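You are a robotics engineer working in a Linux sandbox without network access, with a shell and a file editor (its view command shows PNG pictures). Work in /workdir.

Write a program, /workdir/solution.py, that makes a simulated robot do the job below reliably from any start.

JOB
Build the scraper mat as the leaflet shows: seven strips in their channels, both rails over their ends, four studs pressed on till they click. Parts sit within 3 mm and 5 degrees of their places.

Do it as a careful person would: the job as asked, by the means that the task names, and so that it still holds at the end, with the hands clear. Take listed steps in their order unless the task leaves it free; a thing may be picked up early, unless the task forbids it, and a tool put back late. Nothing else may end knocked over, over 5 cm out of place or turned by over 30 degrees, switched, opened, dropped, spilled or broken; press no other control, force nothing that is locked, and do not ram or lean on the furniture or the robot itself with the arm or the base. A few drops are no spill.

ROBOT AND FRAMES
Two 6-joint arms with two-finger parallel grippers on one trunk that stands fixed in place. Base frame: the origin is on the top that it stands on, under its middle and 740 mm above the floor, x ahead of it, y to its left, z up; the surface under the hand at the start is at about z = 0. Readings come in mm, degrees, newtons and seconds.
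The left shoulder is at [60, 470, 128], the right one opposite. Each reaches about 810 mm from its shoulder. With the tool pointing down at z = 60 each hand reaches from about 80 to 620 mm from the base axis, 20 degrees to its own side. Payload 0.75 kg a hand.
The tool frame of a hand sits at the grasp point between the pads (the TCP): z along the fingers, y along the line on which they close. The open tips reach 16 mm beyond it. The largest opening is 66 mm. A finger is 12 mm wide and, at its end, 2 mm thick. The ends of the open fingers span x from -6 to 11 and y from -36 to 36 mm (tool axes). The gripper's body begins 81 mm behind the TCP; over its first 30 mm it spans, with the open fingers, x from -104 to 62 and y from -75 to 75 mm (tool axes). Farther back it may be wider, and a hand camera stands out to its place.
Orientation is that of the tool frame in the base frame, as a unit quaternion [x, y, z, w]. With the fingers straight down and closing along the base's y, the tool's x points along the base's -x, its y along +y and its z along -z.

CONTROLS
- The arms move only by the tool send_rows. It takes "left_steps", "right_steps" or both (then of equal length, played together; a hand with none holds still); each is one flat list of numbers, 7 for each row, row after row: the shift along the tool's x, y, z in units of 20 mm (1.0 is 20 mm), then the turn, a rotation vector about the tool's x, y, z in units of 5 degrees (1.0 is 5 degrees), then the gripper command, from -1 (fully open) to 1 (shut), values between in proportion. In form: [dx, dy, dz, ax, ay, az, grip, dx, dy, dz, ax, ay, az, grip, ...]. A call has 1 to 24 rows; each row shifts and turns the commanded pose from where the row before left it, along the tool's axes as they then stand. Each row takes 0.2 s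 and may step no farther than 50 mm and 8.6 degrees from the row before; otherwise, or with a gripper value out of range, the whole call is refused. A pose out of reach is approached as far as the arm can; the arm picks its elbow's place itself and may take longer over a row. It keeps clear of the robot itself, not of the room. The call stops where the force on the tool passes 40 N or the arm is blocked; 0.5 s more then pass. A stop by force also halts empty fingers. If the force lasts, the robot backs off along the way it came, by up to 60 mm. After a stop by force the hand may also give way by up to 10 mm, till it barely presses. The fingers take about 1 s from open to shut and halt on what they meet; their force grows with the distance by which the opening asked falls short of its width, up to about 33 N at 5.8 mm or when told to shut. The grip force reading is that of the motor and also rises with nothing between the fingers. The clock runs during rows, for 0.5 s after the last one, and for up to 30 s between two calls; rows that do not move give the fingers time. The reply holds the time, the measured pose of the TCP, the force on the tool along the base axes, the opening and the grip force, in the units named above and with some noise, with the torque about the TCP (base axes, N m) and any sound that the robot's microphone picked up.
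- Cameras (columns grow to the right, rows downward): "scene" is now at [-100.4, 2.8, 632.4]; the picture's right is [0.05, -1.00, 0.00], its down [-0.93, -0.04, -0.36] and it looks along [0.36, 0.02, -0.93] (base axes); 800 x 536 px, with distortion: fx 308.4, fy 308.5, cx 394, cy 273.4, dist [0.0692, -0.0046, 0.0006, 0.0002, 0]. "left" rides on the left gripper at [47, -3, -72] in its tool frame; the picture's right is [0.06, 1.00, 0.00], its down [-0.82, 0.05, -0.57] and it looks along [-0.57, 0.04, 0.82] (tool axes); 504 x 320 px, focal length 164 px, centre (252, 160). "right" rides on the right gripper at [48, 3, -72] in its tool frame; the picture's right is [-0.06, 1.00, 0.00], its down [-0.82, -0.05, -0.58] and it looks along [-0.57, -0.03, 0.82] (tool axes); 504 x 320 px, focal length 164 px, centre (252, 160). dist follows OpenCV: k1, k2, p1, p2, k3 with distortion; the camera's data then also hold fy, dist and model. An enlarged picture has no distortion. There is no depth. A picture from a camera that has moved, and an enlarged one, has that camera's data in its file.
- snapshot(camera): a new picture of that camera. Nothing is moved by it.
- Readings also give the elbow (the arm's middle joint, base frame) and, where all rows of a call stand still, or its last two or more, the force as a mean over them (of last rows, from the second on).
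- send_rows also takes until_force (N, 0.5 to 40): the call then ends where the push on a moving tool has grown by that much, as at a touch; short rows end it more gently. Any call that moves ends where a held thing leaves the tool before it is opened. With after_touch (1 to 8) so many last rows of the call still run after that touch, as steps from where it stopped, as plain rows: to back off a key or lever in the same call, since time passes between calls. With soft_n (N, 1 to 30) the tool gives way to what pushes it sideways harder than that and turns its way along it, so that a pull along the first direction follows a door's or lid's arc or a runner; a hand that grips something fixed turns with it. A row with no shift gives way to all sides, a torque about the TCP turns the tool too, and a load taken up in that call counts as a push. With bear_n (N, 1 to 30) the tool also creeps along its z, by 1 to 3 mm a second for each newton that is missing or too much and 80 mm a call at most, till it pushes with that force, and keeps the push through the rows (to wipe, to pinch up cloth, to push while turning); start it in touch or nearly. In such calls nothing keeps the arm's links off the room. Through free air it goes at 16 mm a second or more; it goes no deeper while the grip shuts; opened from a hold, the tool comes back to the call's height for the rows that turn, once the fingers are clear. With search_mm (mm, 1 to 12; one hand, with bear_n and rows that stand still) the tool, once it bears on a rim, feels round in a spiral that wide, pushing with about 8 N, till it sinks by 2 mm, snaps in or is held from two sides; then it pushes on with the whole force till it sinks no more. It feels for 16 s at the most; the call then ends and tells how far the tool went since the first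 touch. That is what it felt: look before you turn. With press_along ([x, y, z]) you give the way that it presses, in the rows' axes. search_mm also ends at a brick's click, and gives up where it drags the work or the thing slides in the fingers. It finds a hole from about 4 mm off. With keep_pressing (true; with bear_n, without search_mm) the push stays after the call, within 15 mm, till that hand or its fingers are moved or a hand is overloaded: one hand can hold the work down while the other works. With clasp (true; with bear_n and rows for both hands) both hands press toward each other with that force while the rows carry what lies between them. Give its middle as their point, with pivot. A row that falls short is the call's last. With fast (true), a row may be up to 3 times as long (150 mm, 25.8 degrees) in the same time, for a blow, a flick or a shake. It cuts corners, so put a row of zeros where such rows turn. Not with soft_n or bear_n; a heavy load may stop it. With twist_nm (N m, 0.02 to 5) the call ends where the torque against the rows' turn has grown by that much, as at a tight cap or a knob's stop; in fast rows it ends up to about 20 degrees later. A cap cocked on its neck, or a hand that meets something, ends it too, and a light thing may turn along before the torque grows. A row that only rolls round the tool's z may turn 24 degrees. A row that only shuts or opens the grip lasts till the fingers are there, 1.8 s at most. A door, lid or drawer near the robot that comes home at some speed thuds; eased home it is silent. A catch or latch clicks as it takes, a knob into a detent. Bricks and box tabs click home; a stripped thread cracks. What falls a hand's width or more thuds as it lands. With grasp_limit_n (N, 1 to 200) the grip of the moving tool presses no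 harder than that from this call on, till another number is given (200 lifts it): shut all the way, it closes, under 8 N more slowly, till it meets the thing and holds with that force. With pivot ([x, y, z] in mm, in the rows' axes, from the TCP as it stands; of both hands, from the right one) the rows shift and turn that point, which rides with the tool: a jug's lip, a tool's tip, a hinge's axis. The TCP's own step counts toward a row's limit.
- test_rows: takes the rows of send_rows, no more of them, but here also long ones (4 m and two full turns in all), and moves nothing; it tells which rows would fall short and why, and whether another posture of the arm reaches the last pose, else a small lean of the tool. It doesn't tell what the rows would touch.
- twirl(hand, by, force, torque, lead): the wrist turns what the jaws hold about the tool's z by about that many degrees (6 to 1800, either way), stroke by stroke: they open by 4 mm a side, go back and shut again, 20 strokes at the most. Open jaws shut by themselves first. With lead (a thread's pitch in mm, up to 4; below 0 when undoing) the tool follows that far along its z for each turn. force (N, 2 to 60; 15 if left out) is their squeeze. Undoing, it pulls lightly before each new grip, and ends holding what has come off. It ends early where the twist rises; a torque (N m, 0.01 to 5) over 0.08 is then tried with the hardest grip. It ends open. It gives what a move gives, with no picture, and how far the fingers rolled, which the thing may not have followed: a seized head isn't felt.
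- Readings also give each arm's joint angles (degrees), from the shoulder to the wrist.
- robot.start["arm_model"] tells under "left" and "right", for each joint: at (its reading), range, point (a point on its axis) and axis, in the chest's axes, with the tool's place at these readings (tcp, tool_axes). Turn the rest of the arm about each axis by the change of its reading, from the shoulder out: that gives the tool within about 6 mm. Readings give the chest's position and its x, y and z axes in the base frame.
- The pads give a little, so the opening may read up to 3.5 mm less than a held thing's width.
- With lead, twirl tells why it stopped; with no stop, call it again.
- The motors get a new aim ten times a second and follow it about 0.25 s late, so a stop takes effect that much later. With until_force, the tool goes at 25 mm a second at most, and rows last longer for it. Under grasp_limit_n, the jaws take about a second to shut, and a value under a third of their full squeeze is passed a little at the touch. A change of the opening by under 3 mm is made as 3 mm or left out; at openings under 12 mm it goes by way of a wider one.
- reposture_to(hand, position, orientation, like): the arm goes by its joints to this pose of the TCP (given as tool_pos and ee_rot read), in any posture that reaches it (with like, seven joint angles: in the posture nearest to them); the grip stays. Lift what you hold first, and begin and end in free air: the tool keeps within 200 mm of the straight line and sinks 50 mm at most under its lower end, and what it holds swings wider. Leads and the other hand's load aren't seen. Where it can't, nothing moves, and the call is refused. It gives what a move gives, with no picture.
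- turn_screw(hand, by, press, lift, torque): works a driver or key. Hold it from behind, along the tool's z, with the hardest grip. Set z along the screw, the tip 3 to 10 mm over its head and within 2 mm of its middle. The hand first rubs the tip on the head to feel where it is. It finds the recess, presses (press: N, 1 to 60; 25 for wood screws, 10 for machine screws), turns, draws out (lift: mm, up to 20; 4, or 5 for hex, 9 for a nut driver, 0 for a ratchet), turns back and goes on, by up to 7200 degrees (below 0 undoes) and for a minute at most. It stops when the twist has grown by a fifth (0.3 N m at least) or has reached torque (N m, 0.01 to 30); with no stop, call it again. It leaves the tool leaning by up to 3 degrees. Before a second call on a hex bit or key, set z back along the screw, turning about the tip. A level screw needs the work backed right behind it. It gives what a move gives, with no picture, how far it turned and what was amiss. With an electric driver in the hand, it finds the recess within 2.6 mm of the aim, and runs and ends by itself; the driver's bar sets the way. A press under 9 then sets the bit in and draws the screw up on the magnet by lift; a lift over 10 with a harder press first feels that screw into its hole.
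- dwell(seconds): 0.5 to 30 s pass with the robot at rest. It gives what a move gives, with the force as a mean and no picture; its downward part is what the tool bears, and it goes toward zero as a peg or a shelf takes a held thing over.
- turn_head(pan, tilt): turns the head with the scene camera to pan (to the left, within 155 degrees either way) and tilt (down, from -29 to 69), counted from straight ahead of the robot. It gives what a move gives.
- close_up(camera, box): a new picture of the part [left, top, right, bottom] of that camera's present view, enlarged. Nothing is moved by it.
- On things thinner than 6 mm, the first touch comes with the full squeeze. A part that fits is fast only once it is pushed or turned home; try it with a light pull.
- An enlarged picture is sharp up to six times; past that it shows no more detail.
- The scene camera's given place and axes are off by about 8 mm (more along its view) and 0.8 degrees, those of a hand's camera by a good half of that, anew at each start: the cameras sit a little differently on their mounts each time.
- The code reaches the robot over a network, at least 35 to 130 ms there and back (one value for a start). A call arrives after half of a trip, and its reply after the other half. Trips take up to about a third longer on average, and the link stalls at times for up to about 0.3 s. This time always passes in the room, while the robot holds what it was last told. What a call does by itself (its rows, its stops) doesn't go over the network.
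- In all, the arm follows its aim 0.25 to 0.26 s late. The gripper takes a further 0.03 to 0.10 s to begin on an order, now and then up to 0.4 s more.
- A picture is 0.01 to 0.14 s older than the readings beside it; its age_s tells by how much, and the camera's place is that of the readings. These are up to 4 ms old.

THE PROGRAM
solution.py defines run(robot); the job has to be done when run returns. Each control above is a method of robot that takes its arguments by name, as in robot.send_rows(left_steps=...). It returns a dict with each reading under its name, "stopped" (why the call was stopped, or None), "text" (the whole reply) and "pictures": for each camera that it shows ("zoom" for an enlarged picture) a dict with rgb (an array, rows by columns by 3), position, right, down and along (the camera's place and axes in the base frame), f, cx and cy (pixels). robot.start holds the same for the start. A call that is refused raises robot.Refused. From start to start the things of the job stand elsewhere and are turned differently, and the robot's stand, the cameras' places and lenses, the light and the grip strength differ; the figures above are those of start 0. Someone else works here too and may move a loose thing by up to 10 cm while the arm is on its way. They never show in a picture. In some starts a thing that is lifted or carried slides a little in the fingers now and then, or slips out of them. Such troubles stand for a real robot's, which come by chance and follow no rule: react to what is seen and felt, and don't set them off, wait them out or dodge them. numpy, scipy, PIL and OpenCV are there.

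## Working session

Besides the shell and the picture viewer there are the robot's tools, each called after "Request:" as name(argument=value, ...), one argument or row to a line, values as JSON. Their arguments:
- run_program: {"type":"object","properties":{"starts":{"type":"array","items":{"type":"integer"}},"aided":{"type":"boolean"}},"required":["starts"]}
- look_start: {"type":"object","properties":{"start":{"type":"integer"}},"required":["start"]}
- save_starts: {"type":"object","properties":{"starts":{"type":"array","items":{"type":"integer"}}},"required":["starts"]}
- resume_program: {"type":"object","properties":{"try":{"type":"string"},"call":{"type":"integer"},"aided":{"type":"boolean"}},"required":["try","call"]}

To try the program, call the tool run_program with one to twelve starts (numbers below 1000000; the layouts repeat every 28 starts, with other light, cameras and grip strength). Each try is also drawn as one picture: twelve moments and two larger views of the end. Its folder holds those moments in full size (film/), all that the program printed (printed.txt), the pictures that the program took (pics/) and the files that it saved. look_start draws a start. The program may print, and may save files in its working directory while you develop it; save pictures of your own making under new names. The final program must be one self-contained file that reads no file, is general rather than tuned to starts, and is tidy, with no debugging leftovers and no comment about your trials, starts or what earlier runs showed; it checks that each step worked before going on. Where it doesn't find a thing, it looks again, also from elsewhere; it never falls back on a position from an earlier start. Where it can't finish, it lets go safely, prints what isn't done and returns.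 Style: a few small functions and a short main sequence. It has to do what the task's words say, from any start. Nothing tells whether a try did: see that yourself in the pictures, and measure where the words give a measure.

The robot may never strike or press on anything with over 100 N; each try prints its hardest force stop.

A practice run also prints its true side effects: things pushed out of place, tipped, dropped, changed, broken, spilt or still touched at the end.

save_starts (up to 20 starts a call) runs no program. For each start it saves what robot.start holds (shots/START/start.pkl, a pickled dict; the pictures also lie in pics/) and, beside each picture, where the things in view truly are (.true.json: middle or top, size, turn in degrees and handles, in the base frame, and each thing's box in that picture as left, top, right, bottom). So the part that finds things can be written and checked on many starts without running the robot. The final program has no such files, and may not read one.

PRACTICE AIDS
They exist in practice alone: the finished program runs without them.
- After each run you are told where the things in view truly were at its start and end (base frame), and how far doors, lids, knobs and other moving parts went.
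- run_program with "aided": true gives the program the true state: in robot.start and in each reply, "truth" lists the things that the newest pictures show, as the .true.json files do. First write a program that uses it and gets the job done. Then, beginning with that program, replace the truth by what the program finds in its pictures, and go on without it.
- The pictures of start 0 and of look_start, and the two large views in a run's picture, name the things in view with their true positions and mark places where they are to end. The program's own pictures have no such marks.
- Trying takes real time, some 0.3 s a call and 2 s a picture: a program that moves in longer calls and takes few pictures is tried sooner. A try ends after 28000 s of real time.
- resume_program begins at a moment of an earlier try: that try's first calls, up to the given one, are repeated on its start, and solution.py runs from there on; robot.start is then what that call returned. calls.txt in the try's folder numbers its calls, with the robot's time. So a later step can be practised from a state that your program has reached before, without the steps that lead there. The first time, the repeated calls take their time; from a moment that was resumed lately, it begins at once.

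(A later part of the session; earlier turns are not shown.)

Request:
run_program(
  starts=[266,262,281,283,287,290,294,299,300,301,302,305],
)

```text
start 266: the program ran to its end; ended at 706 s after 579 calls; force stops 0; side effects: none; picture: runs/024_start266/film.png
truly, at the start (base frame, mm): grey felt strip middle [340.0, -155.0, 11.0], turned -90.0 degrees; black brush strip middle [296.0, 307.0, 11.0], turned -98.0 degrees; red felt strip middle [412.0, 512.0, 11.0], turned 89.0 degrees; green felt strip middle [172.0, -157.0, 11.0], turned -6.0 degrees; red felt strip middle [500.0, -66.0, 11.0], turned -179.0 degrees; black brush strip middle [318.0, 468.0, 11.0], turned -88.0 degrees; grey felt strip middle [275.0, 378.0, 11.0], turned -94.0 degrees; locking rail middle [258.0, 575.0, 4.0], turned 177.0 degrees; locking rail middle [360.0, -349.0, 4.0], turned -170.0 degrees; yellow press stud middle [419.0, -97.0, 6.0], turned -145.0 degrees; yellow press stud middle [565.0, -212.0, 6.0], turned -8.0 degrees; yellow press stud middle [266.0, -95.0, 6.0], turned -179.0 degrees; yellow press stud middle [327.0, -244.0, 6.0], turned -100.0 degrees; rubber mat bed middle [345.0, 100.0, 14.0], turned -90.0 degrees; leaflet middle [626.0, 105.0, 133.0], turned -90.0 degrees
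truly, at the end (base frame, mm): grey felt strip middle [344.0, -4.0, 16.0], turned -90.0 degrees; black brush strip middle [344.0, 32.0, 16.0], turned -90.0 degrees; red felt strip middle [344.0, 139.0, 16.0], turned 90.0 degrees; green felt strip middle [345.0, 103.0, 16.0], turned 90.0 degrees; red felt strip middle [345.0, 68.0, 16.0], turned -90.0 degrees; black brush strip middle [343.0, 176.0, 16.0], turned -90.0 degrees; grey felt strip middle [343.0, 212.0, 16.0], turned -90.0 degrees; locking rail middle [452.0, 105.0, 16.0], turned 90.0 degrees; locking rail middle [236.0, 103.0, 16.0], turned -90.0 degrees; yellow press stud middle [235.0, 241.0, 26.0], turned -84.0 degrees; yellow press stud middle [237.0, -35.0, 26.0], turned 24.0 degrees; yellow press stud middle [451.0, 242.0, 26.0], turned -142.0 degrees; yellow press stud middle [453.0, -34.0, 26.0], turned -53.0 degrees
green: it is no longer there
The mat is built.

start 262: the program ran to its end; ended at 757 s after 625 calls; force stops 0; side effects: none; picture: runs/024_start262/film.png
truly, at the start (base frame, mm): grey felt strip middle [354.0, -148.0, 11.0], turned -88.0 degrees; black brush strip middle [348.0, 306.0, 11.0], turned -88.0 degrees; red felt strip middle [327.0, 418.0, 11.0], turned -99.0 degrees; green felt strip middle [315.0, -214.0, 11.0], turned -92.0 degrees; red felt strip middle [501.0, -95.0, 11.0], turned 0.0 degrees; black brush strip middle [326.0, 504.0, 11.0], turned 88.0 degrees; grey felt strip middle [317.0, 358.0, 11.0], turned -90.0 degrees; locking rail middle [296.0, 625.0, 4.0], turned -151.0 degrees; locking rail middle [379.0, -319.0, 4.0], turned 1.0 degrees; yellow press stud middle [577.0, -149.0, 6.0], turned 173.0 degrees; yellow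 press stud middle [96.0, 6.0, 6.0], turned 15.0 degrees; yellow press stud middle [169.0, -61.0, 6.0], turned -76.0 degrees; yellow press stud middle [386.0, -266.0, 6.0], turned -140.0 degrees; rubber mat bed middle [345.0, 100.0, 14.0], turned -90.0 degrees; leaflet middle [629.0, 100.0, 133.0], turned -90.0 degrees
truly, at the end (base frame, mm): grey felt strip middle [345.0, -7.0, 16.0], turned -90.0 degrees; black brush strip middle [344.0, 30.0, 16.0], turned -90.0 degrees; red felt strip middle [345.0, 137.0, 16.0], turned -90.0 degrees; green felt strip middle [346.0, 101.0, 16.0], turned 90.0 degrees; red felt strip middle [346.0, 66.0, 16.0], turned 90.0 degrees; black brush strip middle [345.0, 173.0, 16.0], turned 90.0 degrees; grey felt strip middle [345.0, 209.0, 16.0], turned -90.0 degrees; locking rail middle [453.0, 102.0, 16.0], turned 90.0 degrees; locking rail middle [237.0, 101.0, 16.0], turned 90.0 degrees; yellow press stud middle [237.0, -37.0, 26.0], turned 53.0 degrees; yellow press stud middle [237.0, 239.0, 26.0], turned -46.0 degrees; yellow press stud middle [453.0, 239.0, 26.0], turned -45.0 degrees; yellow press stud middle [453.0, -37.0, 26.0], turned -107.0 degrees
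red: it is no longer there
The mat is built.

start 281: the program ran to its end; ended at 652 s after 543 calls; force stops 0; side effects: none; picture: runs/024_start281/film.png
truly, at the start (base frame, mm): grey felt strip middle [396.0, -258.0, 11.0], turned -86.0 degrees; black brush strip middle [324.0, 231.0, 11.0], turned -83.0 degrees; red felt strip middle [368.0, 558.0, 11.0], turned 111.0 degrees; green felt strip middle [293.0, -355.0, 11.0], turned -92.0 degrees; red felt strip middle [273.0, -192.0, 11.0], turned -88.0 degrees; black brush strip middle [340.0, 372.0, 11.0], turned -93.0 degrees; grey felt strip middle [361.0, 300.0, 11.0], turned -96.0 degrees; locking rail middle [352.0, 436.0, 4.0], turned -176.0 degrees; locking rail middle [320.0, -473.0, 4.0], turned -16.0 degrees; yellow press stud middle [123.0, -142.0, 6.0], turned -44.0 degrees; yellow press stud middle [588.0, -340.0, 6.0], turned 33.0 degrees; yellow press stud middle [448.0, -195.0, 6.0], turned 63.0 degrees; yellow press stud middle [209.0, -263.0, 6.0], turned 37.0 degrees; rubber mat bed middle [345.0, 0.0, 14.0], turned -90.0 degrees; leaflet middle [606.0, 48.0, 133.0], turned -87.0 degrees
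truly, at the end (base frame, mm): grey felt strip middle [343.0, -108.0, 16.0], turned -90.0 degrees; black brush strip middle [343.0, -72.0, 16.0], turned 90.0 degrees; red felt strip middle [344.0, 36.0, 16.0], turned 90.0 degrees; green felt strip middle [345.0, 0.0, 16.0], turned -90.0 degrees; red felt strip middle [343.0, -35.0, 16.0], turned -90.0 degrees; black brush strip middle [344.0, 72.0, 16.0], turned -90.0 degrees; grey felt strip middle [344.0, 109.0, 16.0], turned -90.0 degrees; locking rail middle [235.0, 1.0, 16.0], turned 90.0 degrees; locking rail middle [452.0, 0.0, 16.0], turned -90.0 degrees; yellow press stud middle [453.0, 138.0, 26.0], turned 16.0 degrees; yellow press stud middle [237.0, 139.0, 26.0], turned 118.0 degrees; yellow press stud middle [235.0, -137.0, 26.0], turned 38.0 degrees; yellow press stud middle [451.0, -138.0, 26.0], turned 39.0 degrees
brush: stopped in row 5 (left hand): the held thing left the tool; the commanded pose is now the measured one
The mat is built.

start 283: the program ran to its end; ended at 728 s after 565 calls; force stops 1, the hardest at 40 N; side effects: none; picture: runs/024_start283/film.png
truly, at the start (base frame, mm): grey felt strip middle [332.0, -203.0, 11.0], turned -93.0 degrees; black brush strip middle [228.0, 234.0, 11.0], turned -90.0 degrees; red felt strip middle [315.0, 359.0, 11.0], turned -89.0 degrees; green felt strip middle [340.0, -260.0, 11.0], turned -90.0 degrees; red felt strip middle [281.0, -138.0, 11.0], turned -86.0 degrees; black brush strip middle [362.0, 414.0, 11.0], turned -89.0 degrees; grey felt strip middle [413.0, 303.0, 11.0], turned -86.0 degrees; locking rail middle [364.0, 544.0, 4.0], turned -146.0 degrees; locking rail middle [445.0, -325.0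, 4.0], turned -2.0 degrees; yellow press stud middle [574.0, -240.0, 6.0], turned -2.0 degrees; yellow press stud middle [89.0, -231.0, 6.0], turned -138.0 degrees; yellow press stud middle [177.0, -392.0, 6.0], turned -156.0 degrees; yellow press stud middle [503.0, -20.0, 6.0], turned 161.0 degrees; rubber mat bed middle [345.0, 50.0, 14.0], turned -90.0 degrees; leaflet middle [629.0, 50.0, 133.0], turned -90.0 degrees
truly, at the end (base frame, mm): grey felt strip middle [344.0, -60.0, 16.0], turned -90.0 degrees; black brush strip middle [344.0, -23.0, 16.0], turned -90.0 degrees; red felt strip middle [345.0, 84.0, 16.0], turned -90.0 degrees; green felt strip middle [345.0, 49.0, 16.0], turned 90.0 degrees; red felt strip middle [344.0, 13.0, 16.0], turned 90.0 degrees; black brush strip middle [344.0, 121.0, 16.0], turned -90.0 degrees; grey felt strip middle [344.0, 157.0, 16.0], turned -90.0 degrees; locking rail middle [453.0, 49.0, 16.0], turned 90.0 degrees; locking rail middle [237.0, 49.0, 16.0], turned 90.0 degrees; yellow press stud middle [237.0, 187.0, 26.0], turned -163.0 degrees; yellow press stud middle [453.0, 187.0, 26.0], turned -110.0 degrees; yellow press stud middle [453.0, -89.0, 26.0], turned -37.0 degrees; yellow press stud middle [237.0, -89.0, 26.0], turned -162.0 degrees
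stud: stopped in row 3 (right hand): the force on the tool passed its limit at 40 N (the readings are from after the stop); the commanded pose is now the measured one
The mat is built.

start 287: the program ran to its end; ended at 730 s after 561 calls; force stops 0; side effects: none; picture: runs/024_start287/film.png
truly, at the start (base frame, mm): grey felt strip middle [322.0, -149.0, 11.0], turned -93.0 degrees; black brush strip middle [301.0, 285.0, 11.0], turned -87.0 degrees; red felt strip middle [357.0, 415.0, 11.0], turned -89.0 degrees; green felt strip middle [486.0, -200.0, 11.0], turned 179.0 degrees; red felt strip middle [340.0, -100.0, 11.0], turned -90.0 degrees; black brush strip middle [383.0, 475.0, 11.0], turned -97.0 degrees; grey felt strip middle [457.0, 360.0, 11.0], turned -84.0 degrees; locking rail middle [299.0, 585.0, 4.0], turned -14.0 degrees; locking rail middle [432.0, -437.0, 4.0], turned -28.0 degrees; yellow press stud middle [246.0, -210.0, 6.0], turned -14.0 degrees; yellow press stud middle [152.0, -11.0, 6.0], turned 83.0 degrees; yellow press stud middle [166.0, -212.0, 6.0], turned -6.0 degrees; yellow press stud middle [320.0, -215.0, 6.0], turned 13.0 degrees; rubber mat bed middle [345.0, 100.0, 14.0], turned -90.0 degrees; leaflet middle [622.0, 87.0, 133.0], turned -89.0 degrees
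truly, at the end (base frame, mm): grey felt strip middle [345.0, -7.0, 16.0], turned -90.0 degrees; black brush strip middle [345.0, 29.0, 16.0], turned -90.0 degrees; red felt strip middle [346.0, 137.0, 16.0], turned -90.0 degrees; green felt strip middle [346.0, 101.0, 16.0], turned -90.0 degrees; red felt strip middle [346.0, 65.0, 16.0], turned 90.0 degrees; black brush strip middle [345.0, 173.0, 16.0], turned -90.0 degrees; grey felt strip middle [345.0, 209.0, 16.0], turned -90.0 degrees; locking rail middle [454.0, 102.0, 16.0], turned -90.0 degrees; locking rail middle [237.0, 101.0, 16.0], turned 90.0 degrees; yellow press stud middle [238.0, 239.0, 26.0], turned -70.0 degrees; yellow press stud middle [454.0, 239.0, 26.0], turned 87.0 degrees; yellow press stud middle [454.0, -37.0, 26.0], turned -19.0 degrees; yellow press stud middle [238.0, -37.0, 26.0], turned 14.0 degrees
green: it is no longer there
The mat is built.

start 290: the program ran to its end; ended at 809 s after 677 calls; force stops 0; side effects: none; picture: runs/024_start290/film.png
truly, at the start (base frame, mm): grey felt strip middle [354.0, -148.0, 11.0], turned -88.0 degrees; black brush strip middle [348.0, 306.0, 11.0], turned -88.0 degrees; red felt strip middle [327.0, 418.0, 11.0], turned -99.0 degrees; green felt strip middle [315.0, -214.0, 11.0], turned -92.0 degrees; red felt strip middle [501.0, -95.0, 11.0], turned 0.0 degrees; black brush strip middle [326.0, 504.0, 11.0], turned 88.0 degrees; grey felt strip middle [317.0, 358.0, 11.0], turned -90.0 degrees; locking rail middle [296.0, 625.0, 4.0], turned -151.0 degrees; locking rail middle [379.0, -319.0, 4.0], turned 1.0 degrees; yellow press stud middle [577.0, -149.0, 6.0], turned 173.0 degrees; yellow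 press stud middle [96.0, 6.0, 6.0], turned 15.0 degrees; yellow press stud middle [169.0, -61.0, 6.0], turned -76.0 degrees; yellow press stud middle [386.0, -266.0, 6.0], turned -140.0 degrees; rubber mat bed middle [345.0, 100.0, 14.0], turned -90.0 degrees; leaflet middle [629.0, 100.0, 133.0], turned -90.0 degrees
truly, at the end (base frame, mm): grey felt strip middle [344.0, -7.0, 16.0], turned -90.0 degrees; black brush strip middle [344.0, 30.0, 16.0], turned -90.0 degrees; red felt strip middle [344.0, 138.0, 16.0], turned -90.0 degrees; green felt strip middle [346.0, 101.0, 16.0], turned 90.0 degrees; red felt strip middle [346.0, 65.0, 16.0], turned 90.0 degrees; black brush strip middle [345.0, 174.0, 16.0], turned 90.0 degrees; grey felt strip middle [345.0, 210.0, 16.0], turned -90.0 degrees; locking rail middle [453.0, 101.0, 16.0], turned 90.0 degrees; locking rail middle [237.0, 101.0, 16.0], turned 90.0 degrees; yellow press stud middle [237.0, -37.0, 26.0], turned 53.0 degrees; yellow press stud middle [237.0, 239.0, 26.0], turned -46.0 degrees; yellow press stud middle [453.0, 239.0, 26.0], turned -46.0 degrees; yellow press stud middle [453.0, -37.0, 26.0], turned -134.0 degrees
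red: it is no longer there
The mat is built.

start 294: the program ran to its end; ended at 736 s after 600 calls; force stops 0; side effects: none; picture: runs/024_start294/film.png
truly, at the start (base frame, mm): grey felt strip middle [340.0, -155.0, 11.0], turned -90.0 degrees; black brush strip middle [296.0, 308.0, 11.0], turned -98.0 degrees; red felt strip middle [412.0, 512.0, 11.0], turned 89.0 degrees; green felt strip middle [172.0, -157.0, 11.0], turned -6.0 degrees; red felt strip middle [500.0, -66.0, 11.0], turned -179.0 degrees; black brush strip middle [318.0, 468.0, 11.0], turned -88.0 degrees; grey felt strip middle [275.0, 378.0, 11.0], turned -94.0 degrees; locking rail middle [258.0, 575.0, 4.0], turned 177.0 degrees; locking rail middle [360.0, -349.0, 4.0], turned -170.0 degrees; yellow press stud middle [419.0, -96.0, 6.0], turned -145.0 degrees; yellow press stud middle [565.0, -212.0, 6.0], turned -8.0 degrees; yellow press stud middle [266.0, -94.0, 6.0], turned -179.0 degrees; yellow press stud middle [327.0, -244.0, 6.0], turned -100.0 degrees; rubber mat bed middle [345.0, 100.0, 14.0], turned -90.0 degrees; leaflet middle [626.0, 105.0, 133.0], turned -90.0 degrees
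truly, at the end (base frame, mm): grey felt strip middle [345.0, -6.0, 16.0], turned -90.0 degrees; black brush strip middle [345.0, 31.0, 16.0], turned -90.0 degrees; red felt strip middle [345.0, 139.0, 16.0], turned 90.0 degrees; green felt strip middle [346.0, 102.0, 16.0], turned 90.0 degrees; red felt strip middle [346.0, 66.0, 16.0], turned -90.0 degrees; black brush strip middle [345.0, 175.0, 16.0], turned -90.0 degrees; grey felt strip middle [345.0, 210.0, 16.0], turned -90.0 degrees; locking rail middle [454.0, 103.0, 16.0], turned 90.0 degrees; locking rail middle [237.0, 102.0, 16.0], turned -90.0 degrees; yellow press stud middle [237.0, 240.0, 26.0], turned -114.0 degrees; yellow press stud middle [237.0, -36.0, 26.0], turned 23.0 degrees; yellow press stud middle [453.0, 240.0, 26.0], turned -148.0 degrees; yellow press stud middle [453.0, -36.0, 26.0], turned -76.0 degrees
rail: it is no longer there
The mat is built.

start 299: the program ran to its end; ended at 662 s after 504 calls; force stops 0; side effects: none; picture: runs/024_start299/film.png
truly, at the start (base frame, mm): grey felt strip middle [515.0, -322.0, 11.0], turned -85.0 degrees; black brush strip middle [356.0, 277.0, 11.0], turned -89.0 degrees; red felt strip middle [365.0, 519.0, 11.0], turned 92.0 degrees; green felt strip middle [306.0, -547.0, 11.0], turned -120.0 degrees; red felt strip middle [362.0, -193.0, 11.0], turned -96.0 degrees; black brush strip middle [260.0, 338.0, 11.0], turned -90.0 degrees; grey felt strip middle [338.0, 204.0, 11.0], turned -92.0 degrees; locking rail middle [391.0, 413.0, 4.0], turned -2.0 degrees; locking rail middle [377.0, -417.0, 4.0], turned 1.0 degrees; yellow press stud middle [380.0, -264.0, 6.0], turned -72.0 degrees;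 yellow press stud middle [148.0, -174.0, 6.0], turned 51.0 degrees; yellow press stud middle [576.0, -179.0, 6.0], turned -90.0 degrees; yellow press stud middle [182.0, -120.0, 6.0], turned 134.0 degrees; rubber mat bed middle [345.0, 0.0, 14.0], turned -90.0 degrees; leaflet middle [600.0, 83.0, 133.0], turned -90.0 degrees
truly, at the end (base frame, mm): grey felt strip middle [343.0, -108.0, 16.0], turned -90.0 degrees; black brush strip middle [343.0, -72.0, 16.0], turned 90.0 degrees; red felt strip middle [344.0, 36.0, 16.0], turned 90.0 degrees; green felt strip middle [345.0, 0.0, 16.0], turned -91.0 degrees; red felt strip middle [343.0, -36.0, 16.0], turned -90.0 degrees; black brush strip middle [344.0, 72.0, 16.0], turned -90.0 degrees; grey felt strip middle [344.0, 108.0, 16.0], turned -90.0 degrees; locking rail middle [236.0, 1.0, 16.0], turned -91.0 degrees; locking rail middle [452.0, -1.0, 16.0], turned -90.0 degrees; yellow press stud middle [237.0, 139.0, 26.0], turned -67.0 degrees; yellow press stud middle [451.0, -139.0, 26.0], turned 80.0 degrees; yellow press stud middle [235.0, -137.0, 26.0], turned 89.0 degrees; yellow press stud middle [453.0, 137.0, 26.0], turned 170.0 degrees
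The mat is built.

start 300: the program ran to its end; ended at 830 s after 705 calls; force stops 0; side effects: none; picture: runs/024_start300/film.png
truly, at the start (base frame, mm): grey felt strip middle [303.0, -159.0, 11.0], turned -86.0 degrees; black brush strip middle [239.0, 285.0, 11.0], turned -91.0 degrees; red felt strip middle [286.0, 409.0, 11.0], turned -83.0 degrees; green felt strip middle [332.0, -227.0, 11.0], turned -89.0 degrees; red felt strip middle [166.0, -106.0, 11.0], turned -93.0 degrees; black brush strip middle [290.0, 465.0, 11.0], turned -90.0 degrees; grey felt strip middle [249.0, 350.0, 11.0], turned -87.0 degrees; locking rail middle [398.0, 602.0, 4.0], turned 145.0 degrees; locking rail middle [402.0, -311.0, 4.0], turned 180.0 degrees; yellow press stud middle [103.0, -20.0, 6.0], turned 87.0 degrees; yellow press stud middle [437.0, -91.0, 6.0], turned 8.0 degrees; yellow press stud middle [96.0, -251.0, 6.0], turned -143.0 degrees; yellow press stud middle [214.0, -273.0, 6.0], turned 153.0 degrees; rubber mat bed middle [295.0, 100.0, 14.0], turned -90.0 degrees; leaflet middle [572.0, 122.0, 133.0], turned -90.0 degrees
truly, at the end (base frame, mm): grey felt strip middle [297.0, -7.0, 16.0], turned -90.0 degrees; black brush strip middle [296.0, 29.0, 16.0], turned -90.0 degrees; red felt strip middle [296.0, 137.0, 16.0], turned -90.0 degrees; green felt strip middle [297.0, 102.0, 16.0], turned 90.0 degrees; red felt strip middle [297.0, 66.0, 16.0], turned -90.0 degrees; black brush strip middle [296.0, 174.0, 16.0], turned -90.0 degrees; grey felt strip middle [296.0, 209.0, 16.0], turned -90.0 degrees; locking rail middle [404.0, 102.0, 16.0], turned 90.0 degrees; locking rail middle [189.0, 100.0, 16.0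], turned -90.0 degrees; yellow press stud middle [404.0, 240.0, 26.0], turned 25.0 degrees; yellow press stud middle [189.0, -37.0, 26.0], turned 11.0 degrees; yellow press stud middle [405.0, -36.0, 26.0], turned 73.0 degrees; yellow press stud middle [188.0, 239.0, 26.0], turned -146.0 degrees
red: it is no longer there
stud: it is no longer there
The mat is built.

start 301: the program ran to its end; ended at 716 s after 599 calls; force stops 0; side effects: none; picture: runs/024_start301/film.png
truly, at the start (base frame, mm): grey felt strip middle [528.0, -216.0, 11.0], turned 91.0 degrees; black brush strip middle [206.0, 258.0, 11.0], turned 92.0 degrees; red felt strip middle [363.0, 363.0, 11.0], turned -92.0 degrees; green felt strip middle [340.0, -260.0, 11.0], turned -90.0 degrees; red felt strip middle [350.0, -170.0, 11.0], turned -92.0 degrees; black brush strip middle [372.0, 426.0, 11.0], turned -91.0 degrees; grey felt strip middle [353.0, 307.0, 11.0], turned -92.0 degrees; locking rail middle [295.0, 530.0, 4.0], turned -17.0 degrees; locking rail middle [300.0, -470.0, 4.0], turned 132.0 degrees; yellow press stud middle [328.0, -214.0, 6.0], turned -82.0 degrees; yellow press stud middle [132.0, -32.0, 6.0], turned -155.0 degrees; yellow press stud middle [102.0, -170.0, 6.0], turned -156.0 degrees; yellow press stud middle [471.0, -321.0, 6.0], turned -112.0 degrees; rubber mat bed middle [345.0, 50.0, 14.0], turned -90.0 degrees; leaflet middle [598.0, 33.0, 133.0], turned -86.0 degrees
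truly, at the end (base frame, mm): grey felt strip middle [344.0, -57.0, 16.0], turned 90.0 degrees; black brush strip middle [344.0, -21.0, 16.0], turned -90.0 degrees; red felt strip middle [344.0, 87.0, 16.0], turned -90.0 degrees; green felt strip middle [345.0, 51.0, 16.0], turned 90.0 degrees; red felt strip middle [345.0, 15.0, 16.0], turned -90.0 degrees; black brush strip middle [344.0, 123.0, 16.0], turned -90.0 degrees; grey felt strip middle [344.0, 159.0, 16.0], turned -90.0 degrees; locking rail middle [453.0, 51.0, 16.0], turned -90.0 degrees; locking rail middle [237.0, 50.0, 16.0], turned -90.0 degrees; yellow press stud middle [237.0, -87.0, 26.0], turned -49.0 degrees; yellow press stud middle [452.0, 189.0, 26.0], turned 112.0 degrees; yellow press stud middle [236.0, 189.0, 26.0], turned 110.0 degrees; yellow press stud middle [453.0, -87.0, 26.0], turned -107.0 degrees
rail: the hand's camera doesn't show what it should
The mat is built.

start 302: the program ran to its end; ended at 663 s after 524 calls; force stops 0; side effects: none; picture: runs/024_start302/film.png
truly, at the start (base frame, mm): grey felt strip middle [350.0, -197.0, 11.0], turned -88.0 degrees; black brush strip middle [305.0, 231.0, 11.0], turned -92.0 degrees; red felt strip middle [417.0, 380.0, 11.0], turned -94.0 degrees; green felt strip middle [337.0, -298.0, 11.0], turned -119.0 degrees; red felt strip middle [283.0, -135.0, 11.0], turned -91.0 degrees; black brush strip middle [416.0, 452.0, 11.0], turned -99.0 degrees; grey felt strip middle [458.0, 321.0, 11.0], turned 89.0 degrees; locking rail middle [439.0, 609.0, 4.0], turned -177.0 degrees; locking rail middle [365.0, -440.0, 4.0], turned -10.0 degrees; yellow press stud middle [146.0, 82.0, 6.0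], turned -53.0 degrees; yellow press stud middle [142.0, -34.0, 6.0], turned -178.0 degrees; yellow press stud middle [593.0, -215.0, 6.0], turned 69.0 degrees; yellow press stud middle [98.0, -94.0, 6.0], turned -125.0 degrees; rubber mat bed middle [345.0, 50.0, 14.0], turned -90.0 degrees; leaflet middle [616.0, 52.0, 133.0], turned -88.0 degrees
truly, at the end (base frame, mm): grey felt strip middle [344.0, -58.0, 16.0], turned -90.0 degrees; black brush strip middle [344.0, -22.0, 16.0], turned 90.0 degrees; red felt strip middle [344.0, 86.0, 16.0], turned -90.0 degrees; green felt strip middle [345.0, 50.0, 16.0], turned 90.0 degrees; red felt strip middle [344.0, 14.0, 16.0], turned 90.0 degrees; black brush strip middle [344.0, 122.0, 16.0], turned -90.0 degrees; grey felt strip middle [344.0, 158.0, 16.0], turned 90.0 degrees; locking rail middle [453.0, 50.0, 16.0], turned 90.0 degrees; locking rail middle [236.0, 51.0, 16.0], turned 90.0 degrees; yellow press stud middle [237.0, 188.0, 26.0], turned -21.0 degrees; yellow press stud middle [453.0, 188.0, 26.0], turned -149.0 degrees; yellow press stud middle [237.0, -88.0, 26.0], turned -109.0 degrees; yellow press stud middle [453.0, -88.0, 26.0], turned 178.0 degrees
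The mat is built.

start 305: the program ran to its end; ended at 846 s after 646 calls; force stops 0; side effects: none; picture: runs/024_start305/film.png
truly, at the start (base frame, mm): grey felt strip middle [330.0, -240.0, 11.0], turned -90.0 degrees; black brush strip middle [307.0, 188.0, 11.0], turned -88.0 degrees; red felt strip middle [246.0, 302.0, 11.0], turned 89.0 degrees; green felt strip middle [349.0, -324.0, 11.0], turned 87.0 degrees; red felt strip middle [341.0, -191.0, 11.0], turned -93.0 degrees; black brush strip middle [443.0, 374.0, 11.0], turned -92.0 degrees; grey felt strip middle [328.0, 249.0, 11.0], turned -94.0 degrees; locking rail middle [313.0, 477.0, 4.0], turned -15.0 degrees; locking rail middle [483.0, -413.0, 4.0], turned -8.0 degrees; yellow press stud middle [182.0, -320.0, 6.0], turned 115.0 degrees; yellow press stud middle [503.0, -136.0, 6.0], turned 92.0 degrees; yellow press stud middle [555.0, -270.0, 6.0], turned -93.0 degrees; yellow press stud middle [620.0, -290.0, 6.0], turned -135.0 degrees; rubber mat bed middle [345.0, 0.0, 14.0], turned -90.0 degrees; leaflet middle [629.0, 0.0, 133.0], turned -90.0 degrees
truly, at the end (base frame, mm): grey felt strip middle [345.0, -108.0, 16.0], turned -90.0 degrees; black brush strip middle [345.0, -72.0, 16.0], turned 90.0 degrees; red felt strip middle [345.0, 36.0, 16.0], turned 90.0 degrees; green felt strip middle [346.0, 0.0, 16.0], turned 90.0 degrees; red felt strip middle [345.0, -35.0, 16.0], turned -90.0 degrees; black brush strip middle [345.0, 72.0, 16.0], turned -90.0 degrees; grey felt strip middle [344.0, 109.0, 16.0], turned -90.0 degrees; locking rail middle [237.0, 0.0, 16.0], turned -90.0 degrees; locking rail middle [453.0, 0.0, 16.0], turned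 90.0 degrees; yellow press stud middle [237.0, 138.0, 26.0], turned -40.0 degrees; yellow press stud middle [453.0, -138.0, 26.0], turned 31.0 degrees; yellow press stud middle [453.0, 138.0, 26.0], turned 24.0 degrees; yellow press stud middle [237.0, -138.0, 26.0], turned 45.0 degrees
stud: it is no longer there
The mat is built.
```

```bash
cd /workdir && rm -rf src_v7 && cp -r src src_v7; grep -c "heard: snap" runs/024_start*/log.txt | sed 's/.*start//; s/.log.txt//' | tr '\n' ' '; grep -c "thud" runs/024_start*/log.txt | sed 's/.*start//; s/.log.txt//' | tr '\n' ' '; echo; grep -B10 -A6 -m1 STOPPED runs/024_start283/log.txt | grep -E "PUSH|STOP|snap" | cut -c1-120; ls runs/024_start281/film
```

```text
262:4 266:4 281:4 283:4 287:4 290:4 294:4 299:4 300:4 301:4 302:4 305:4 262:0 266:0 281:0 283:0 287:0 290:0 294:0 299:0 300:0 301:0 302:0 305:0 
[492] PUSH 13 [ 0.7  1.5 15. ] [ 440.8 -100.8   29.4] 
[493] PUSH 16 [ 3.8  3.5 19.3] [ 440.8 -100.8   29.4] 
[494] PUSH 19 [ 7.9  7.3 21.7] [ 440.7 -100.9   28.9] 
[495] PUSH 22 [ 4.9  5.4 24.5] [ 441.  -100.7   29.4] 
[496] PUSH 25 [ 5.9  3.7 25.7] [ 441.2 -100.9   29.4] 
[497] STOPPED stopped in row 3 (right hand): the force on the tool passed its limit at 40 N (the readings are from after
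[497] PUSH 28 [-6.1 -3.7 -0.2] [438.7 -99.3  30.2] 
00_0s.png
01_18s.png
02_52s.png
03_79s.png
04_120s.png
05_153s.png
06_211s.png
07_263s.png
08_369s.png
09_458s.png
10_603s.png
11_652s.png
```

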